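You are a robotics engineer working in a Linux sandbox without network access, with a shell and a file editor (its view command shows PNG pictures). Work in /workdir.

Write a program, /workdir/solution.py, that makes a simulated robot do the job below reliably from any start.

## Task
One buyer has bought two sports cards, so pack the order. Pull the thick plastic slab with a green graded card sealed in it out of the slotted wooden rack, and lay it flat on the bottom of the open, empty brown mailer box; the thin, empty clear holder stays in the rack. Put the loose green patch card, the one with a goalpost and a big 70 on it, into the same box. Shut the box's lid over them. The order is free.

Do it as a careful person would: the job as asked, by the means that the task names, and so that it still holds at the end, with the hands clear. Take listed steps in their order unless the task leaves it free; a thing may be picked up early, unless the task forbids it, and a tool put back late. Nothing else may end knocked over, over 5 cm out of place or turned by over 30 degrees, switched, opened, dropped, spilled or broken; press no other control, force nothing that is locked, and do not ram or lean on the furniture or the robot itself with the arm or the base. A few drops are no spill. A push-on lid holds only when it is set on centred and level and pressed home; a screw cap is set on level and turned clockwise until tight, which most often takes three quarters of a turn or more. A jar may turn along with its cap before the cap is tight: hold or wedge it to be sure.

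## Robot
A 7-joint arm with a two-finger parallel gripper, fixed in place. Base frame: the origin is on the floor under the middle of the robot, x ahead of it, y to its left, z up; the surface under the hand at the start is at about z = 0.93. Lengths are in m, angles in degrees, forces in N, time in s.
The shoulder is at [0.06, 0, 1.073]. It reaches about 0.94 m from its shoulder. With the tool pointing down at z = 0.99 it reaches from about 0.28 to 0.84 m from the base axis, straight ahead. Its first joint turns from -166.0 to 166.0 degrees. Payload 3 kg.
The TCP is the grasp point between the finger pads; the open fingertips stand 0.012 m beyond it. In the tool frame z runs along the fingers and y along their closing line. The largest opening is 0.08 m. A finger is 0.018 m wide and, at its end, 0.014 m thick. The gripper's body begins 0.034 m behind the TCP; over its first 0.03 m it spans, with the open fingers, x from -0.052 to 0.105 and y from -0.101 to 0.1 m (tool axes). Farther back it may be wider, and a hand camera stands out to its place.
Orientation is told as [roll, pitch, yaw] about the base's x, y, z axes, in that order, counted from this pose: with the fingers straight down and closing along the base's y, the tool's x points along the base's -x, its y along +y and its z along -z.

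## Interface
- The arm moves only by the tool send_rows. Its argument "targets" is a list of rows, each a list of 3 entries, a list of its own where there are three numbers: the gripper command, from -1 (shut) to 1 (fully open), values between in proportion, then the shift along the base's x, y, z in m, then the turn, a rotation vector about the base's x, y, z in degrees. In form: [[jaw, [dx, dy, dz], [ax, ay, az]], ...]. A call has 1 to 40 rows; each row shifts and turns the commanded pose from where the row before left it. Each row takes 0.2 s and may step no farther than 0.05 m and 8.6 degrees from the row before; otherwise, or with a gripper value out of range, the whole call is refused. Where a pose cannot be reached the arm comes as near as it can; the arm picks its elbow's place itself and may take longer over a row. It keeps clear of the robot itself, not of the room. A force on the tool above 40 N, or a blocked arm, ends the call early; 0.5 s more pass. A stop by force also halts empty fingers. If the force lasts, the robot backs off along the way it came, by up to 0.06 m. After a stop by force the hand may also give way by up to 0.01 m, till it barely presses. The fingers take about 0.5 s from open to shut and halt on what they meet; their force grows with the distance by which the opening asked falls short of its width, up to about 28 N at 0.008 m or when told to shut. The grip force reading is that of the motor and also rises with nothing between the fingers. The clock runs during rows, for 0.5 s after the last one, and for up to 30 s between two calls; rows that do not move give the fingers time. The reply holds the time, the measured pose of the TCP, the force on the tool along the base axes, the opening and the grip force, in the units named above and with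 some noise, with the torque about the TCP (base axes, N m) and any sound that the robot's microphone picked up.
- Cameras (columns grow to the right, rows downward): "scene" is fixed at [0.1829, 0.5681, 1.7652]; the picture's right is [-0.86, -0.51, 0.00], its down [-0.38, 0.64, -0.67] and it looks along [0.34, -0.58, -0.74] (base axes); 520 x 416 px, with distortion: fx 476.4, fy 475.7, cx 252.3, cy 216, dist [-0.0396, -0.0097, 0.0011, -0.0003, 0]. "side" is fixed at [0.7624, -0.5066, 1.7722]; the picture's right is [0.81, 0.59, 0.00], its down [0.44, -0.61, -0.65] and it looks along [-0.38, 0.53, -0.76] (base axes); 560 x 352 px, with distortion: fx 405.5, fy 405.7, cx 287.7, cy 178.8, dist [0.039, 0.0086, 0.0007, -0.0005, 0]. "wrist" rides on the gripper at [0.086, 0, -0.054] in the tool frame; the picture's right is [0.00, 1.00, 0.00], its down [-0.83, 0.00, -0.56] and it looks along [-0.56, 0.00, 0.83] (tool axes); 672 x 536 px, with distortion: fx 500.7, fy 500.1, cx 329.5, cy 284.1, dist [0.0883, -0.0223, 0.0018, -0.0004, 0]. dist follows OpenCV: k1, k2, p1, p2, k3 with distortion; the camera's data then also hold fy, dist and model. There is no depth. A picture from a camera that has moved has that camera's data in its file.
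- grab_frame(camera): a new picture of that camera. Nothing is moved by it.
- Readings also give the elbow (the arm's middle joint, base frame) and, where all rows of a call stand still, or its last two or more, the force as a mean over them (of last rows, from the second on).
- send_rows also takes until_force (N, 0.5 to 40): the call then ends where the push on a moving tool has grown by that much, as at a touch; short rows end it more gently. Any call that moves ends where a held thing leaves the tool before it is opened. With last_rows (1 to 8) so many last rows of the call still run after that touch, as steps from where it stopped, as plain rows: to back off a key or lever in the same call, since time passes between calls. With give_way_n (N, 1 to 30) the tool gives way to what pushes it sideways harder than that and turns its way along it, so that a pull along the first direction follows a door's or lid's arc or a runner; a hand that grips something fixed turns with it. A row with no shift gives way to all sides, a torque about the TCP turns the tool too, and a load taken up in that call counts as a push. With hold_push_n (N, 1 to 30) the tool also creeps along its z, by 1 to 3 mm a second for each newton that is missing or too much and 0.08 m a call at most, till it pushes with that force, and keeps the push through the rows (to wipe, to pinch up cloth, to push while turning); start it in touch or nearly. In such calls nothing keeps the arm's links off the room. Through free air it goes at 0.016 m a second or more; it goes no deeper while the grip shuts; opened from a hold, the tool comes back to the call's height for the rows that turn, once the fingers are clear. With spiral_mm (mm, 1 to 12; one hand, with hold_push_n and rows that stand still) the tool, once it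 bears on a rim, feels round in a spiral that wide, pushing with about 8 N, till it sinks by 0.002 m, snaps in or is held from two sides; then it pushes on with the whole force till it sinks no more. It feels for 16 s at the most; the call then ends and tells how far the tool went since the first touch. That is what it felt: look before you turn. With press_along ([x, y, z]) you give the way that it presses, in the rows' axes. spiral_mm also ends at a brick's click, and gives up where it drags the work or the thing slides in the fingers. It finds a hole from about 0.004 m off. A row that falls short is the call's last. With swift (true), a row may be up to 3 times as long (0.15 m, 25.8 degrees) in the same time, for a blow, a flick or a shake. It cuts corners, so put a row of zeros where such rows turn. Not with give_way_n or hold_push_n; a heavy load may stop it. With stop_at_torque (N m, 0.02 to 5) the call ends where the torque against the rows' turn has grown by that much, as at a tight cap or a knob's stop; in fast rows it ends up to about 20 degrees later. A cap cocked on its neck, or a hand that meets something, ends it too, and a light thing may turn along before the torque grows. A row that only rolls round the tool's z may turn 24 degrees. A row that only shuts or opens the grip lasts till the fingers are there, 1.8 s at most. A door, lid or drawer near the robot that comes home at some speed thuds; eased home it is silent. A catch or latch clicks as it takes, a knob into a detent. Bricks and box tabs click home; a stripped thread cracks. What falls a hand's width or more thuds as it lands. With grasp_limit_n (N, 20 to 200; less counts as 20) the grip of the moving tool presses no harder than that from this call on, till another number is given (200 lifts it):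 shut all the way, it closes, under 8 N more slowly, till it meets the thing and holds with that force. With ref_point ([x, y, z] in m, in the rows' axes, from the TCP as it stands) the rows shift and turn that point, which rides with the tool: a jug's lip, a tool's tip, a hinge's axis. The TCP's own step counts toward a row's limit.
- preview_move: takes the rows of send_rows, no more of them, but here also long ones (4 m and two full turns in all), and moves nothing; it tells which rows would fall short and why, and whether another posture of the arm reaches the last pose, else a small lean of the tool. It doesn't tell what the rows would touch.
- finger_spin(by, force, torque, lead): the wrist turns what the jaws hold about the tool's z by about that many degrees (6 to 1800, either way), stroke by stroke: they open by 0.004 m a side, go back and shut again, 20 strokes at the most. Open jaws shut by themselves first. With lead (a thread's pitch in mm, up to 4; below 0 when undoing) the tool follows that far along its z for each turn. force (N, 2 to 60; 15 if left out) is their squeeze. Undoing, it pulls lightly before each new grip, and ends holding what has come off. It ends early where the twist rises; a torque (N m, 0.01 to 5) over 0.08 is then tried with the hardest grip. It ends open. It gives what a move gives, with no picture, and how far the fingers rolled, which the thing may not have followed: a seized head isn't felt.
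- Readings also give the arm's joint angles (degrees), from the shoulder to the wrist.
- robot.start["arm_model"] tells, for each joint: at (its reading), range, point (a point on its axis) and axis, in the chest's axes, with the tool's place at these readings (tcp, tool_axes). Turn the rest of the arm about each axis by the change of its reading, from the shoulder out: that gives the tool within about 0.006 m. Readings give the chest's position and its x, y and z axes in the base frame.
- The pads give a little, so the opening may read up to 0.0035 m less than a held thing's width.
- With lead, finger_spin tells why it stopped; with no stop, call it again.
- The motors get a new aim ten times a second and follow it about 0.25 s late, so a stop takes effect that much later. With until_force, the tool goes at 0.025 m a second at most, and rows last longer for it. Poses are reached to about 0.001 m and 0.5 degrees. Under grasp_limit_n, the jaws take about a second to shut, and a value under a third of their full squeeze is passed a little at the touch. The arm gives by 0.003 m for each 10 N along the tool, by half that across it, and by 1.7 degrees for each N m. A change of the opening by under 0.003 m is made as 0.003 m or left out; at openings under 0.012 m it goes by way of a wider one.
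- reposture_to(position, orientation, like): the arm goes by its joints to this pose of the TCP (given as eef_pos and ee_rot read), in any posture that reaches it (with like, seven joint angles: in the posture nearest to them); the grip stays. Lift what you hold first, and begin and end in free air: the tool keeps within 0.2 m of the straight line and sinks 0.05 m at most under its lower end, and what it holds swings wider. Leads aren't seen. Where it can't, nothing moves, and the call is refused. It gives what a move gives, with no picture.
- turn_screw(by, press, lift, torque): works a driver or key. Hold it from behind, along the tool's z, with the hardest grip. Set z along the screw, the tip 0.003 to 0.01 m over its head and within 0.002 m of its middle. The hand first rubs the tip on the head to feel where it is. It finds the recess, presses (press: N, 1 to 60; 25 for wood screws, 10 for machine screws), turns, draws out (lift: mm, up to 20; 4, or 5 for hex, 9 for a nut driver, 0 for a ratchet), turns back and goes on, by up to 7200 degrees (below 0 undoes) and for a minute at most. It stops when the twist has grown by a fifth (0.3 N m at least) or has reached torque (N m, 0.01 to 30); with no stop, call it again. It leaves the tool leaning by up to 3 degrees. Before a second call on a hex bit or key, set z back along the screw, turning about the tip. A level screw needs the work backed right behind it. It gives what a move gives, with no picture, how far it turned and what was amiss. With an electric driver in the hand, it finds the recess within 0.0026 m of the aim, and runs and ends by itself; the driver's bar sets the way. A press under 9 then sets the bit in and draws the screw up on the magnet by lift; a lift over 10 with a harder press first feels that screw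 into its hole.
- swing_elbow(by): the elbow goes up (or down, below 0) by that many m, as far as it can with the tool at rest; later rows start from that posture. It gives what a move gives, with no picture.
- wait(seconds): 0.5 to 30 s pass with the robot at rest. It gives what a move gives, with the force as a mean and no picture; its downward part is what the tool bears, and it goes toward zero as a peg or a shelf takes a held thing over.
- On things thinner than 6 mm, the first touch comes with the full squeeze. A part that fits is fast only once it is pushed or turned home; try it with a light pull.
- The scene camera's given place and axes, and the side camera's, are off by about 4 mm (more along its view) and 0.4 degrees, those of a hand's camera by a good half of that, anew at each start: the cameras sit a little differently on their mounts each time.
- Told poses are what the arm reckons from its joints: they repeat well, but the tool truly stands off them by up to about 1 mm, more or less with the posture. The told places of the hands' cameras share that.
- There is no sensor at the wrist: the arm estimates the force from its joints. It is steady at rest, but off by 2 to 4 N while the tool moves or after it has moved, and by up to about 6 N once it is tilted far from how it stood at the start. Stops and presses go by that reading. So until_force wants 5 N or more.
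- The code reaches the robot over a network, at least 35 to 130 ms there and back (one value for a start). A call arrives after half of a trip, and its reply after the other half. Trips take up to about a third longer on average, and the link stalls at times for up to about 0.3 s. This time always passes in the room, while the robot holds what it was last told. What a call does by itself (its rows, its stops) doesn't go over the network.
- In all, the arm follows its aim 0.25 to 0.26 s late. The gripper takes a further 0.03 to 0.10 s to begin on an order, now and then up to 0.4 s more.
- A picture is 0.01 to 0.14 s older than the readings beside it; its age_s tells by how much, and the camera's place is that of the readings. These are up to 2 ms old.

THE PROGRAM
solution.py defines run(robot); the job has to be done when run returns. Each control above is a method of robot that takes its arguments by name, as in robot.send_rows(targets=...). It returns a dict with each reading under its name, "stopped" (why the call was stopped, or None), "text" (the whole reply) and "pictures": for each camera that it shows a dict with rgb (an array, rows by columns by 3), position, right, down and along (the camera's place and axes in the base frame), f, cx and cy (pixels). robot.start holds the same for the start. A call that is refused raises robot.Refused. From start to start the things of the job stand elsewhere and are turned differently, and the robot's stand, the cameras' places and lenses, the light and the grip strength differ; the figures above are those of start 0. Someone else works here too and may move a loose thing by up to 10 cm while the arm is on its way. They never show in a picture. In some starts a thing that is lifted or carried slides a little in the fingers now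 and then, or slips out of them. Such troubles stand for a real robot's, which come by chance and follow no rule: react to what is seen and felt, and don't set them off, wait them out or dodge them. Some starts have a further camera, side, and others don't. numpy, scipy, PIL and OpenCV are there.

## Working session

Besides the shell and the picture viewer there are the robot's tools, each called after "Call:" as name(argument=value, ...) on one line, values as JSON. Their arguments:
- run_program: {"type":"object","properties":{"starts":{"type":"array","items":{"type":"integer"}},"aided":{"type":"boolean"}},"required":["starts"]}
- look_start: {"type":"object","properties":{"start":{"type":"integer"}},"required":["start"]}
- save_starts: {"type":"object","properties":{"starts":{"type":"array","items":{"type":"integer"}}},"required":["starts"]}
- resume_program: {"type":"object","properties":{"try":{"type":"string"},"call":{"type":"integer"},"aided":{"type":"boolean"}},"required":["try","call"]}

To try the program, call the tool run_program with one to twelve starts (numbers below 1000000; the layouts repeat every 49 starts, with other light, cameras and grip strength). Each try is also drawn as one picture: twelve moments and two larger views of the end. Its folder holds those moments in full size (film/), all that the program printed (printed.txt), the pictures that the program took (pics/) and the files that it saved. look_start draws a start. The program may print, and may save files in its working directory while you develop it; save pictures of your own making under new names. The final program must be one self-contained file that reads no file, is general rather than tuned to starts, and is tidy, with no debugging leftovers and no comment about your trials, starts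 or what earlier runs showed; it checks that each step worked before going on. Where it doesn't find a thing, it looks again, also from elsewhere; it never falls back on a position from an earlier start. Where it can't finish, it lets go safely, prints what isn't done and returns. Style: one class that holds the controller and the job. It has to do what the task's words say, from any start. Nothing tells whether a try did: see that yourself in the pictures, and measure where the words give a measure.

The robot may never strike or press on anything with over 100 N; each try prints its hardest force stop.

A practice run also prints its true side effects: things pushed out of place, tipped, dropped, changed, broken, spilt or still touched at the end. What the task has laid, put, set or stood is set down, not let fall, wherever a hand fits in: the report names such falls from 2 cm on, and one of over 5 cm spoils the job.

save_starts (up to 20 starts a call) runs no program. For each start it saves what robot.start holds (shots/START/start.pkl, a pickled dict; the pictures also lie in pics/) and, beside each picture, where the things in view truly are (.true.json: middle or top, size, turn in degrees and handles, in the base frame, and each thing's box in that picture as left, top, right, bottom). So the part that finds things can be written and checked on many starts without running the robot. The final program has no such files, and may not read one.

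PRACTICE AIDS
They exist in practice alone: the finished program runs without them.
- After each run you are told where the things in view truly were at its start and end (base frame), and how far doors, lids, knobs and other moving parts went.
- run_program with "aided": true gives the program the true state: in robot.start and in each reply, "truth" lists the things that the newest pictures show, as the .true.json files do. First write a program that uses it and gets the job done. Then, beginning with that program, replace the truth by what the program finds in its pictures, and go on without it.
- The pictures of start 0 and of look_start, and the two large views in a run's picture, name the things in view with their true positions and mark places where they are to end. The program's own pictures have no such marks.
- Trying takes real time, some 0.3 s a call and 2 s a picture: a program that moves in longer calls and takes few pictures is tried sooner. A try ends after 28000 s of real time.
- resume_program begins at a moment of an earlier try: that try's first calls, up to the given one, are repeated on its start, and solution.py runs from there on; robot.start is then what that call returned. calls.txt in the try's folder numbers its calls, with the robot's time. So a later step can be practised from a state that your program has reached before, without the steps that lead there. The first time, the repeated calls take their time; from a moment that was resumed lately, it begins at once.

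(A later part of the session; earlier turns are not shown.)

```bash
cd /workdir && wc -l src/*.py && cat mk.sh mks.sh && cat src/10_head.py src/20_see.py src/25_box.py
```

```text
  178 src/10_head.py
  238 src/20_see.py
  124 src/25_box.py
  225 src/30_arm.py
  206 src/50_plans.py
   99 src/60_look.py
  262 src/70_job.py
    4 src/90_run.py
 1336 total
# mk.sh            -> the real program;  mk.sh dev [extra.py] -> with logging
P="src/10_head.py src/20_see.py src/25_box.py src/30_arm.py"
cat $P > final.py; echo >> final.py; cat src/50_plans.py src/60_look.py src/70_job.py >> final.py
if [ "$1" = dev ]; then cat final.py dev2.py $2 > solution.py; else cat final.py src/90_run.py > solution.py; fi
python -c "import solution"; date
# mks.sh NCARD NSLAB SEED
(echo "NCARD, NSLAB, SEED = $1, $2, $3"; cat slip2.py) > slip3.py; bash mk.sh dev slip3.py
"""Packs a graded card slab and a patch card into a mailer box and shuts its lid.

Lengths are in metres and angles in degrees. The place of a thing on the desk is (x, y, yaw);
a pose of the tool is (position, 3 x 3 matrix whose columns are the tool's axes).
"""
import contextlib
import itertools
from collections import deque
from types import SimpleNamespace

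import cv2
import numpy as np
from scipy.optimize import least_squares
from scipy.spatial.distance import cdist
from scipy.spatial.transform import Rotation

UP = np.array([0.0, 0.0, 1.0])
TOOL_DOWN = np.diag([-1.0, 1.0, -1.0])
DESK = 0.93

# The hand, in tool axes.
FULL_GAP = 0.08
TIP = 0.012
FINGER_HALF_WIDTH = 0.009
CAMERA_AT = np.array([0.086, 0.0, -0.054])
CAMERA_ALONG, CAMERA_TILT = np.array([-0.563, 0.0, 0.8265]), 34.3
HAND_BLOCKS = [((-0.033, -0.102, -0.105), (0.033, 0.102, -0.034)),
               ((-0.054, -0.030, -0.130), (0.110, 0.030, -0.034)),
               ((-0.060, -0.060, -0.300), (0.060, 0.060, -0.105))]
BULGES = (0.0, 0.07, -0.05, 0.14)
STRAIGHT_ELBOW, ELBOW_DRIFT = 28.0, 40.0

# Balls that fill the forearm, from the wrist along the axes of the fifth and the sixth joint.
FOREARM, FOREARM_RADIUS = np.array(list(itertools.product((0.0, -0.05, -0.1, -0.15, -0.2), (0.0, 0.04, 0.08)))), 0.065

# The mailer box: x runs along its hinge, y from its middle to the hinge.
BOX_X, BOX_Y = 0.0625, 0.080
INNER_X, INNER_Y = 0.0565, 0.0785
FLOOR, RIM, HINGE = DESK + 0.0016, DESK + 0.035, DESK + 0.0365
LID, FLAP = 0.163, 0.033
LID_OPEN, LID_UPRIGHT = 150.0, 97.0

# The rack: x runs along its slots, y from the slab's front to its back.
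RACK_X, RACK_Y, RACK_TOP = 0.055, 0.085, DESK + 0.040
SLAB_SLOT, HOLDER_SLOT = 0.031, 0.058
SLAB_X, SLAB_LENGTH, SLAB_THICK = 0.040, 0.136, 0.006
SLAB_TOP, HOLDER_TOP = DESK + 0.148, DESK + 0.115
FIRST_BITE, FULL_BITE, SLAB_GAP, LOOSE_GAP, SLAB_PUSH = 0.016, 0.03, 0.03, 0.014, 0.023

# Ways of laying the slab, held by a short or a long edge: the heading of its upper edge in the box,
# the hand's lean at first and at last, the slope at which it leaves the finger, and a cost.
LENGTHWISE = ((-90.0, 25.0, 16.0, 11.0, 0.0), (-90.0, 25.0, 10.0, 11.0, 0.6),
              (-90.0, 21.0, 5.0, 11.0, 1.1), (90.0, 21.0, 5.0, 13.0, 2.1))
CROSSWISE = ((0.0, 15.0, 15.0, 24.0, 0.0), (180.0, 15.0, 15.0, 24.0, 0.0))

# The patch card: y runs from its white foot to its green head.
CARD_X, CARD_Y, CARD_THICK = 0.0318, 0.0445, 0.003


def need(condition, trouble):
    if not condition:
        raise RuntimeError(trouble)


def best(fits):
    return max(fits, key=lambda fit: fit[0])


def cheapest(plans):
    """What the pair with the lowest cost holds, or None."""
    return min(plans, key=lambda plan: plan[0])[1] if plans else None


def unit(v):
    return np.asarray(v, float) / np.linalg.norm(v)


def wrap(angle):
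    return (angle + 180.0) % 360.0 - 180.0


def sin(angle):
    return np.sin(np.radians(angle))


def cos(angle):
    return np.cos(np.radians(angle))


def bearing(v):
    return np.degrees(np.arctan2(v[1], v[0]))


def turn(vector):
    """The matrix of a rotation vector given in degrees."""
    return cv2.Rodrigues(np.radians(np.asarray(vector, float)))[0]


def turn_between(start, end):
    """The rotation vector, in degrees, that takes one set of axes to another."""
    return np.degrees(Rotation.from_matrix(end @ start.T).as_rotvec())


def flat(yaw):
    return np.array([cos(yaw), sin(yaw), 0.0])


def axes_of(place):
    return flat(place[2]), flat(place[2] + 90.0)


def to_base(place, points):
    """Points given in a thing's own frame (z as in the base frame), in the base frame."""
    return np.asarray(points, float) @ np.array([*axes_of(place), UP]) + [place[0], place[1], 0.0]


def to_own(place, points):
    return (np.asarray(points, float) - [place[0], place[1], 0.0]) @ np.array([*axes_of(place), UP]).T


def tool_axes(closing, pointing):
    z = unit(pointing)
    y = unit(closing - z * (closing @ z))
    return np.column_stack([np.cross(y, z), y, z])


def lid_point(angle, across, along, depth=0.0):
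    """A point of the lid in the box's frame; depth counts from its outer face along the flap."""
    return np.array([across, BOX_Y - along * cos(angle) - depth * sin(angle),
                     HINGE + along * sin(angle) - depth * cos(angle)])


def sheet(corner, first, second, step=0.007):
    """Points that cover the parallelogram with this corner and these two neighbouring corners."""
    corner = np.asarray(corner, float)
    a, b = (np.linspace(0.0, 1.0, int(np.linalg.norm(end - corner) / step) + 2)[:, None] * (end - corner)
            for end in (first, second))
    return (corner + a[:, None] + b[None]).reshape(-1, 3)


def top(x, y, height):
    return sheet((-x, -y, height), (x, -y, height), (-x, y, height))


def corners_of(thing, frame):
    return frame[0] + (thing.half * ((1, 1), (1, -1), (-1, 1), (-1, -1))) @ frame[1].T[:2]


def spaces(thing, place, points):
    """How far each point is from a thing at that place, seen from above; below zero where the thing covers it."""
    return (abs(to_own(place, points)[:, :2]) - thing.half).max(axis=1)


def between(start, end, step=0.02, angle=8.0):
    """Poses along the straight way from one pose to another, without the first."""
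    shift, spin = end[0] - start[0], turn_between(start[1], end[1])
    count = int(max(np.linalg.norm(shift) / step, np.linalg.norm(spin) / angle)) + 1
    return [(start[0] + shift * k / count, turn(spin * k / count) @ start[1]) for k in range(1, count + 1)]


def shifted(pose, shift):
    return pose[0] + shift, pose[1]


def leaning(toward, lean, hand):
    """The tool's axes with the hand leaning that way and the fingers closing in the plane of the lean."""
    return tool_axes(hand * toward, -cos(lean) * UP - sin(lean) * toward)


def bearing_up(foot, toward, length, slope, axes, overlap, opening=FULL_GAP):
    """The pose in which the lower finger bears the upper edge of a slab that slopes up from its foot."""
    edge = foot + (SLAB_THICK * sin(slope) + length * cos(slope)) * toward + length * sin(slope) * UP
    return edge + axes @ (0.0, -np.sign(axes[:, 1] @ toward) * opening / 2.0, overlap - TIP), axes


def askew(overlap, angle):
    """The opening that the slab's edge needs between the fingers when it lies at that angle to them."""
    return (overlap * sin(angle) + SLAB_THICK) / cos(angle)


# ---------------------------------------------------------------------- seeing

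WHITE, GREY, INK, NIGHT = (225, 225, 225), (185, 185, 185), (75, 75, 75), (22, 38, 42)
GREEN, TEAL, LILAC, YELLOW = (25, 118, 58), (25, 125, 110), (160, 145, 185), (215, 190, 40)
BALL, KRAFT = (140, 65, 30), (135, 105, 70)
COLOUR_FIRST = np.eye(3, dtype=np.float32) - 0.2
PRINT, PIXEL = 0.0005, 0.0015


def shades(rgb):
    """Colours on a scale on which a shadow or a colour cast is only an offset."""
    return np.log(np.asarray(rgb, np.float32) + 25.0)


def paint(half_width, half_length, patches):
    """A face at two pixels a millimetre. Patches are (colours, left, right, foot, head) in millimetres."""
    x, y = np.meshgrid(*(np.arange(0.25 - half, half, 0.5) for half in (half_width, half_length)))
    face = np.zeros(x.shape + (3,))
    for colours, left, right, foot, head in patches:
        inside = (left < x) & (x < right) & (foot < y) & (y < head)
        colours = np.reshape(colours, (-1, 3))
        face[inside] = colours[0] + (colours[-1] - colours[0]) * (y[inside, None] - foot) / (head - foot)
    return shades(face)


SLAB_FRAME = [(GREY, -39, 39, -67, 67), (KRAFT, -36.4, 36.4, -64.1, 34.2), (KRAFT, -36.4, 36.4, 36.8, 64.1),
              (WHITE, -31.75, 31.75, -60, 30)]
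CARD_FRONT = paint(31, 44, [
    (WHITE, -31, 31, -44, 44), ((NIGHT, GREEN), -29.3, 29.3, -14.3, 42.2), (GREEN, -22, 22, -14.3, 4.5),
    (GREEN, -26, 26, -14.3, -5), (LILAC, -28.5, -7.5, -15.5, 1.5), (GREEN, -26.5, -16, -14, -7),
    (GREEN, -19, -9, -7, 0), ((125, 170, 140), -3.5, 25, -13.5, -8), (YELLOW, -0.8, 0.8, 0, 12.5),
    (YELLOW, -15.5, 15.5, 11.7, 13.3), (YELLOW, -15.5, -14, 12.5, 36.5), (YELLOW, 14, 15.5, 12.5, 36.5),
    ((150, 180, 160), -7.5, 0, 16.5, 31), (WHITE, 0, 8, 16.5, 31), (GREY, -25, 20, -29, -19),
    (INK, -13, 13, -38, -31.5), (GREY, -17.5, 17.5, -42.5, -39.5)])
CARD_BACK = paint(31, 44, [(WHITE, -31, 31, -44, 44), (GREY, -23, 24, -36, 20), (GREEN, -31, 31, 26, 44), (GREY, -20, 20, 31, 40)])
SLAB_FRONT = paint(39, 66.5, SLAB_FRAME + [
    ((NIGHT, GREEN), -29, 29, -29.3, 26.5), (BALL, -16, 16, -10, 8), (BALL, -20, 2, -13, -4), (BALL, -2, 20, 3, 12),
    (GREY, -25, -16, 14, 24), ((110, 120, 120), -3, 25, -28, -23), (GREY, -25, 20, -43, -33),
    (INK, -13, 13, -53, -46), (WHITE, -35, 35, 39.5, 62), (TEAL, -35, -33, 39.5, 62),
    ((140, 140, 140), -27, 8, 50, 59), ((150, 150, 150), -31, -2, 43, 47.5), ((120, 120, 120), 8, 29, 42, 49)])
SLAB_BACK = paint(39, 66.5, SLAB_FRAME + [
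    (TEAL, -35, 35, 39.5, 62), (WHITE, -14.5, 14.5, 44, 58), ((140, 140, 140), -12, 12, 46, 56),
    (GREY, -24, 24, -38, 19), (GREEN, -31.75, 31.75, -60, -42), (GREY, -20, 20, -56, -45)])
SHUT_LID = paint(108, 108, [((143, 111, 74), -108, 108, -108, 108), (KRAFT, -62.5, 62.5, -83, 79),
                            ((150, 103, 65), -35, 35, -71, -64)])

# A face comes with -1 if it is the back. Hidden is the length of the foot that the rack may hide.
CARD = SimpleNamespace(name="patch card", faces=((CARD_FRONT, 1.0), (CARD_BACK, -1.0)), hidden=0.0,
                       half=np.array([CARD_X, CARD_Y]), thick=CARD_THICK, bed=FLOOR + SLAB_THICK, release=0.072, squeeze=20.0)
SLAB = SimpleNamespace(name="slab", faces=((SLAB_FRONT, 1.0), (SLAB_BACK, -1.0)), hidden=0.038,
                       half=np.array([SLAB_X, SLAB_LENGTH / 2.0]), thick=SLAB_THICK, bed=FLOOR, release=FULL_GAP, squeeze=200.0)

# How far a first guess at a frame may be off: three shifts and three turns.
LYING = (0.005, 0.005, 0.0, 0.0, 0.0, 6.0)
STANDING = (0.005, 0.005, 0.0, 3.0, 3.0, 3.0)
LOOSE = (0.005, 0.005, 0.01, 10.0, 10.0, 6.0)


def view_of(picture, gap):
    """A hand camera's picture without distortion; a fourth channel tells what the fingers leave free."""
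    matrix = np.array([[picture["f"], 0.0, picture["cx"]], [0.0, picture["fy"], picture["cy"]], [0.0, 0.0, 1.0]])
    rows, columns = np.indices(picture["rgb"].shape[:2])
    free = (rows < picture["cy"] + 0.25 * picture["fy"]) | (abs(columns - picture["cx"]) < picture["f"] * (4.8 * gap - 0.03))
    image = np.dstack([shades(picture["rgb"]), free]).astype(np.float32)
    return SimpleNamespace(image=cv2.undistort(image, matrix, np.array(picture["dist"], float)), matrix=matrix,
                           position=np.array(picture["position"], float),
                           axes=np.array([picture[name] for name in ("right", "down", "along")], float))


def rectify(view, frame, shape, step):
    """The view drawn onto a plane, given as (middle, axes), and the part of that which is really seen."""
    fine = int(np.clip(step * view.matrix[0, 0] / np.linalg.norm(frame[0] - view.position), 1.0, 3.0))
    x, y = frame[1].T[:2] * step / fine
    corner = frame[0] - x * (fine * shape[1] - 1) / 2.0 - y * (fine * shape[0] - 1) / 2.0
    mapping = view.matrix @ view.axes @ np.column_stack([x, y, corner - view.position])
    image = cv2.warpPerspective(view.image, mapping, (fine * shape[1], fine * shape[0]),
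                                flags=cv2.WARP_INVERSE_MAP | cv2.INTER_LINEAR)
    image = cv2.resize(image, shape[::-1], interpolation=cv2.INTER_AREA)
    return image[..., :3], image[..., 3] > 0.99


def scaled(face, step):
    return cv2.resize(face, None, fx=PRINT / step, fy=PRINT / step, interpolation=cv2.INTER_AREA)


def level(place, height):
    """The frame of a plane that lies at that place and height."""
    return np.array([place[0], place[1], height]), turn(UP * place[2])


def place_of(frame):
    return np.array([*frame[0][:2], bearing(frame[1][:, 0])])


def slope_of(frame):
    return np.degrees(np.arccos(min(abs(frame[1][2, 2]), 1.0)))


def at_height(view, point, height):
    """The point at that height which the view shows in the same spot as this one."""
    sight = point - view.position
    return view.position + sight * (height - view.position[2]) / sight[..., 2:]


def green_spots(view):
    """Points at the desk's height behind the view's green and teal spots of a card's size, the largest first."""
    red, green, blue, seen = np.moveaxis(cv2.blur(view.image, (3, 3)), 2, 0)
    greener = green - red > cv2.blur(green - red, (101, 101)) + 0.28
    mask = cv2.dilate((greener & (green > blue - 0.1) & (seen > 0.99)).astype(np.uint8), np.ones((3, 3)))
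    _, _, boxes, middles = cv2.connectedComponentsWithStats(mask)
    spots = []
    for k in np.argsort(-boxes[1:, 4])[:30] + 1:
        spot = at_height(view, view.position + np.linalg.solve(view.matrix, [*middles[k], 1.0]) @ view.axes, DESK)
        size = boxes[k, 2:4].max() * np.linalg.norm(spot - view.position) / view.matrix[0, 0]
        if 0.012 < size < 0.17 and np.linalg.norm(spot[:2]) < 1.0 and all(np.linalg.norm(spot - other) > 0.025 for other in spots):
            spots.append(spot)
    return spots[:7]


def attitudes(steep):
    """Ways in which a thing may rest: flat and turned anyhow, or on one of its edges and sloping."""
    if not steep:
        return [turn(UP * yaw) for yaw in np.arange(0.0, 360.0, 9.0)]
    return [turn(UP * yaw) @ turn((slope, 0.0, 0.0)) @ turn(UP * spin)
            for slope in (30.0, 52.0, 72.0, 90.0) for yaw in range(0, 360, 15) for spin in range(0, 360, 90)]


def guesses(view, thing, steep, step=0.003):
    """The likeliest frame for each green spot and each face of the thing, as (face, frame), best first."""
    def sharp(image):
        return (image - cv2.blur(image, (13, 13))) @ COLOUR_FIRST

    patterns = [sharp(scaled(face[round(thing.hidden / PRINT):], step)) for face, _ in thing.faces]
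    shape = tuple(np.array(patterns[0].shape[:2]) + 30)
    ripple = 0.06 * (np.indices((*shape, 3)).sum(axis=0) % 2).astype(np.float32)  # keeps blank patches from scoring
    found = []
    for spot in green_spots(view):
        hits = [[] for _ in patterns]
        for axes in attitudes(steep):
            height = DESK + 0.012 + abs(axes[2, :2]) @ thing.half + thing.hidden / 2.0 * axes[2, 1]
            middle = at_height(view, spot, height)
            if axes[:, 2] @ unit(view.position - middle) > 0.2:
                image, seen = rectify(view, (middle, axes), shape, step)
                image = sharp(np.where(seen[..., None], image, image[shape[0] // 2].mean(axis=0))) + ripple
                for face, pattern, hit in zip(thing.faces, patterns, hits):
                    _, score, _, peak = cv2.minMaxLoc(cv2.matchTemplate(image, pattern, cv2.TM_CCOEFF_NORMED))
                    offset = (np.array(peak) - 15.0) * step - (0.0, thing.hidden / 2.0)
                    hit.append((score, face, (middle + axes[:, :2] @ offset, axes)))
        found += [best(hit) for hit in hits if hit]
    kept = []
    for score, face, frame in sorted(found, key=lambda guess: -guess[0]):
        if all(face is not other or unit(frame[0] - view.position) @ unit(near[0] - view.position) < 0.9995 for other, near in kept):
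            kept.append((face, frame))
    return kept


def detail(image, seen, grain):
    """What an image shows on scales somewhat above that grain, as a vector of unit length."""
    weighted = np.dstack([image * seen[..., None], seen])
    fine = cv2.GaussianBlur(weighted, (0, 0), grain / PIXEL)
    broad = cv2.blur(weighted, (2 * int(15.0 * grain / PIXEL) + 1,) * 2)
    band = (fine[..., :3] / (fine[..., 3:] + 1e-6) - broad[..., :3] / (broad[..., 3:] + 1e-6)) * weighted[..., 3:]
    band = band @ COLOUR_FIRST
    return band.ravel() / np.sqrt((band ** 2).sum() + 1e-3 * seen.sum() + 1e-9)


def dye(image, pattern, seen):
    """The image's colour on the pattern's green or teal parts, against that on its white parts."""
    dyed, white = seen & (pattern[..., 1] > pattern[..., 0] + 0.7), seen & (pattern[..., 2] > 5.4)
    return np.median(image[dyed], axis=0) - np.median(image[white], axis=0) if dyed.any() and white.any() else np.zeros(3)


def align(view, face, frame, freedom, grains=(0.004, 0.002, 0.001)):
    """Moves the frame, from coarse to fine, until the view shows the face on it.

    Gives the frame, the part of the face that is in view, and the detail of view and face there.
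    """
    pattern, free = scaled(face, PIXEL), np.eye(6)[np.nonzero(freedom)] * freedom
    change = np.zeros(len(free))

    def moved(change):
        change = change @ free
        return frame[0] + change[:3], turn(change[3:]) @ frame[1]

    def shown(change):
        image, still = rectify(view, moved(change), pattern.shape[:2], PIXEL)
        return detail(image, seen & still, grain)

    for grain in grains:
        seen = rectify(view, moved(change), pattern.shape[:2], PIXEL)[1]
        seen = cv2.erode(seen.astype(np.uint8), np.ones((5, 5))) > 0
        wanted = detail(pattern, seen, grain)
        if seen.mean() < 0.4 or moved(change)[1][:, 2] @ unit(view.position - frame[0]) < 0.15:
            return frame, seen, 0.0 * wanted, wanted
        change = least_squares(lambda trial: np.r_[shown(trial - 10.0) - wanted, 0.01 * (trial - 10.0)],
                               change + 10.0, diff_step=0.003, xtol=0.0003, max_nfev=12).x - 10.0
    return moved(change), seen, shown(change), wanted


def match(view, thing, face, frame, freedom):
    """A score and the aligned frame: the correlation, or less if one third of the face or a card's dye does not agree."""
    hidden = thing.hidden * (frame[1][2, 1] > 0.7)
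    face = face[round(hidden / PRINT):]
    frame, seen, shown, wanted = align(view, face, shifted(frame, hidden / 2.0 * frame[1][:, 1]), freedom)
    thirds = [a @ b / np.linalg.norm(b) / max(np.linalg.norm(a), 0.4 * np.linalg.norm(b)) + 0.2
              for a, b in zip(np.array_split(shown, 3), np.array_split(wanted, 3)) if b @ b > 0.05]
    image, pattern = rectify(view, frame, seen.shape, PIXEL)[0], scaled(face, PIXEL)
    (_, green, blue), printed = dye(image, pattern, seen), dye(pattern, pattern, seen)
    off_colour = green > 0.0 or thing is CARD and green - blue < printed[1] - printed[2] - 0.33
    score = min([shown @ wanted, *thirds]) * min(0.5 if off_colour else 1.0, 0.5 + 0.6 * seen.mean())
    return score, shifted(frame, -hidden / 2.0 * frame[1][:, 1])


def rests(view, thing, frame):
    """The simple ways of resting that are near the frame, each with its freedom: flat on a ground, or upright in the rack."""
    if frame[1][2, 2] > cos(12.0):
        heights = [ground + CARD_THICK for ground in (DESK, thing.bed, RIM, RACK_TOP) if abs(ground - frame[0][2]) < 0.02]
        return [(level((*at_height(view, frame[0], height)[:2], place_of(frame)[2]), height), LYING) for height in heights]
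    height = SLAB_TOP - thing.half[1]
    if abs(frame[1][2, 1]) > cos(12.0) and abs(height - frame[0][2]) < 0.015:
        return [((at_height(view, frame[0], height), frame[1]), STANDING)]
    return []


def spot(view, thing):
    """The score and the frame with which the view shows the thing. The frame's z is the normal of its front."""
    fits = [(0.0, None, None)]
    for steep in (False, True):
        for face, frame in guesses(view, thing, steep)[:3] if best(fits)[0] < 0.82 else []:
            if best(fits)[0] < 0.82:
                fits.append((*match(view, thing, face[0], frame, LOOSE), face))
    score, frame, face = best(fits)
    if score < 0.4:
        return 0.0, None
    score, frame = best([(score - 0.04, frame)] + [match(view, thing, face[0], *rest) for rest in rests(view, thing, frame)])
    return score, (frame[0], frame[1] * (face[1], 1.0, face[1]))


def box_guesses(view, step=0.002):
    """Places at which four edges that are darker on their inner side frame a hollow of the box's size."""
    middle = at_height(view, view.position + view.axes[2], RIM)
    size, wide, long = int(1.6 * np.linalg.norm(middle - view.position) / step), round(INNER_X / step), round(INNER_Y / step)
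    image, seen = rectify(view, (middle, np.eye(3)), (size, size), step)
    image, hits = np.where(seen, image[..., 1], np.median(image[seen, 1])), []

    def sides(light, across, along):
        slopes = cv2.blur(np.tanh(np.gradient(light, axis=1) / 0.05), (1, 2 * along - 5))[along:-along]
        return (0.15 - slopes[:, :-2 * across].clip(None, 0.0)) * (0.15 + slopes[:, 2 * across:].clip(0.0))

    for yaw in np.arange(0.0, 180.0, 3.75):
        spin = cv2.getRotationMatrix2D(((size - 1) / 2.0, (size - 1) / 2.0), yaw, 1.0)
        light = cv2.warpAffine(image, spin, (size, size), borderMode=cv2.BORDER_REPLICATE)
        _, score, _, peak = cv2.minMaxLoc(sides(light, wide, long) * sides(light.T.copy(), long, wide).T)
        offset = (np.add(peak, (wide, long)) - (size - 1) / 2.0) * step
        hits.append((score, np.array([*to_base((*middle[:2], yaw), (*offset, 0.0))[:2], yaw])))
    first = best(hits)[1]
    second = best([(0.0, first)] + [hit for hit in hits if np.linalg.norm(hit[1][:2] - first[:2]) > 0.05])[1]
    return [place + (0.0, 0.0, flip) for place in (first, second) for flip in (0.0, 180.0)]


def box_edges(lid):
    """Short pieces of the open box's edges: middle, half of the piece, the way outward, and whether it is the rim."""
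    lines = [((-0.05, -INNER_Y, RIM), (0.05, -INNER_Y, RIM), (0.0, -1.0, 0.0), True),
             ((-0.05, INNER_Y + 0.001, RIM), (0.05, INNER_Y + 0.001, RIM), (0.0, 1.0, 0.0), True),
             (lid_point(lid, -0.05, LID, FLAP), lid_point(lid, 0.05, LID, FLAP), (0.0, 1.0, 0.0), False)]
    for side in (-1.0, 1.0):
        lines += [((side * INNER_X, -0.058, RIM), (side * INNER_X, 0.072, RIM), (side, 0.0, 0.0), True),
                  ((side * 0.0608, -0.076, RIM), (side * 0.0608, -0.062, RIM), (side, 0.0, 0.0), True),
                  ((side * 0.0587, -0.060, RIM), (side * 0.0600, -0.060, RIM), (0.0, 1.0, 0.0), True),
                  (lid_point(lid, side * BOX_X, 0.01), lid_point(lid, side * BOX_X, LID - 0.02), (side, 0.0, 0.0), False)]
    pieces = [(np.add(start, np.subtract(end, start) * k / 6.0), np.subtract(end, start) / 6.0, outward, rim)
              for start, end, outward, rim in lines for k in (1, 3, 5)]
    return [np.array(column) for column in zip(*pieces)]


def edges_seen(view, place, lid, reach):
    """For each piece of the box in view: its number, the strength of the edge near it and the ray to that edge."""
    spin, found = turn(UP * place[2]), []
    middles, halves, outwards, rims = box_edges(lid)
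    for k, (middle, half, outward) in enumerate(zip(to_base(place, middles), halves @ spin.T, outwards @ spin.T)):
        across = unit(np.cross(half, middle - view.position))
        frame = middle, np.column_stack([across * np.sign(across @ outward), half / 0.004])
        strip, seen = rectify(view, frame, (16, 2 * int(reach / 0.0005) + 5), 0.0005)
        if seen.all():
            profile = strip.mean(axis=0)
            steps = profile[4:] - profile[:-4] + profile[3:-1] - profile[1:-3]
            strengths = steps.mean(axis=1) if rims[k] else np.linalg.norm(steps, axis=1) / 1.7
            offsets = np.linspace(-1.0, 1.0, len(strengths))
            peak = np.argmax(strengths * (1.0 - 0.4 * offsets ** 2))
            found.append((k, np.tanh(max(strengths[peak], 0.0) / 0.3),
                          middle + frame[1][:, 0] * offsets[peak] * reach - view.position))
    return found


def fit_box(views, place, lid, slack=1e-6, fewest=22):
    """Fits the box's edges to the views. Gives a score, the place, the lid's angle and the camera's offset.

    Slack is how far the camera may sit from where it is told to be. A full score needs the fewest pieces in view.
    """
    state = np.r_[place, lid, np.zeros(3)]
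    for reach in (0.009, 0.005, 0.0025, 0.002):
        views_now = [remounted(view, state[4:]) for view in views]
        found = [(*edge, view.position, view.axes) for view, now in zip(views, views_now)
                 for edge in edges_seen(now, state[:3], state[3], reach)]
        if len(found) < 6:
            return 0.0, place, lid, np.zeros(3)
        numbers, strengths, rays, positions, axes = (np.array(column) for column in zip(*found))

        def misfit(trial):
            middles, halves = box_edges(trial[3])[:2]
            normals = np.cross((halves @ turn(UP * trial[2]).T)[numbers], rays)
            gaps = ((to_base(trial, middles)[numbers] - positions - trial[4:] @ axes) * normals).sum(axis=1)
            return np.r_[strengths * gaps / np.linalg.norm(normals, axis=1) / 0.001,
                         (trial[3] - lid) / 5.0, trial[4:] / slack / (1.0, 1.0, 2.0)]
        fit = least_squares(misfit, state, loss="soft_l1", x_scale=(0.001, 0.001, 1.0, 1.0, slack, slack, slack), xtol=1e-5)
        state = fit.x
    score = (strengths / (1.0 + (fit.fun[:len(found)] / 1.5) ** 2)).sum() / max(len(found), fewest)
    return score, state[:3], state[3], state[4:]


def remounted(view, offset):
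    return SimpleNamespace(**{**vars(view), "position": view.position + offset @ view.axes})


def spot_lid(view, box):
    """The score and the angle with which a view from the side shows the lid standing open."""
    fits = []
    for angle in np.arange(80.0, 158.0, 1.5):
        rims = box_edges(angle)[3]
        strengths = [strength for k, strength, _ in edges_seen(view, box, angle, 0.0015) if not rims[k]]
        fits.append((sum(strengths) / max(len(strengths), 7), angle))
    return best(fits)


def outlines(image):
    """Three channels that do not depend on the light: the way in which an edge runs, in two, and red print."""
    slope = np.gradient(image[..., 1], axis=1) + 1j * np.gradient(image[..., 1], axis=0)
    edge, red = slope ** 2 / (abs(slope) ** 2 + 0.008 ** 2), image[..., 0] - image[..., 1]
    return np.dstack([edge.real, edge.imag, 1.5 * np.tanh((red - cv2.blur(red, (7, 7))) / 0.05)]).astype(np.float32)


def spot_shut_box(views, middle, known, step=0.003, size=240):
    """The score and the place of a shut mailer near that point, from all the views; known points hide parts of them."""
    total, count = 0.0, 0.3
    for view in views:
        image, seen = rectify(view, level((*middle[:2], 0.0), HINGE), (size, size), step)
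        columns, rows = ((at_height(view, known, HINGE) - middle)[:, :2] / step + size / 2).astype(int).clip(0, size - 1).T
        seen[rows, columns] = False
        seen = cv2.erode(seen.astype(np.uint8), np.ones((7, 7)))[..., None]
        total, count = total + outlines(image) * seen, count + seen
    mosaic, face, hits = (total / count).astype(np.float32), scaled(SHUT_LID, step), []
    half = (len(face) - 1) / 2.0
    for yaw in np.arange(0.0, 360.0, 3.0):
        spin = cv2.getRotationMatrix2D((half, half), -yaw, 1.0)
        pattern = outlines(cv2.warpAffine(face, spin, face.shape[:2], borderMode=cv2.BORDER_REPLICATE))
        _, score, _, peak = cv2.minMaxLoc(cv2.matchTemplate(mosaic, pattern, cv2.TM_CCORR) / (pattern ** 2).sum())
        hits.append((score, np.r_[middle[:2] + (np.add(peak, half) - (size - 1) / 2.0) * step, yaw]))
    return best(hits)
```

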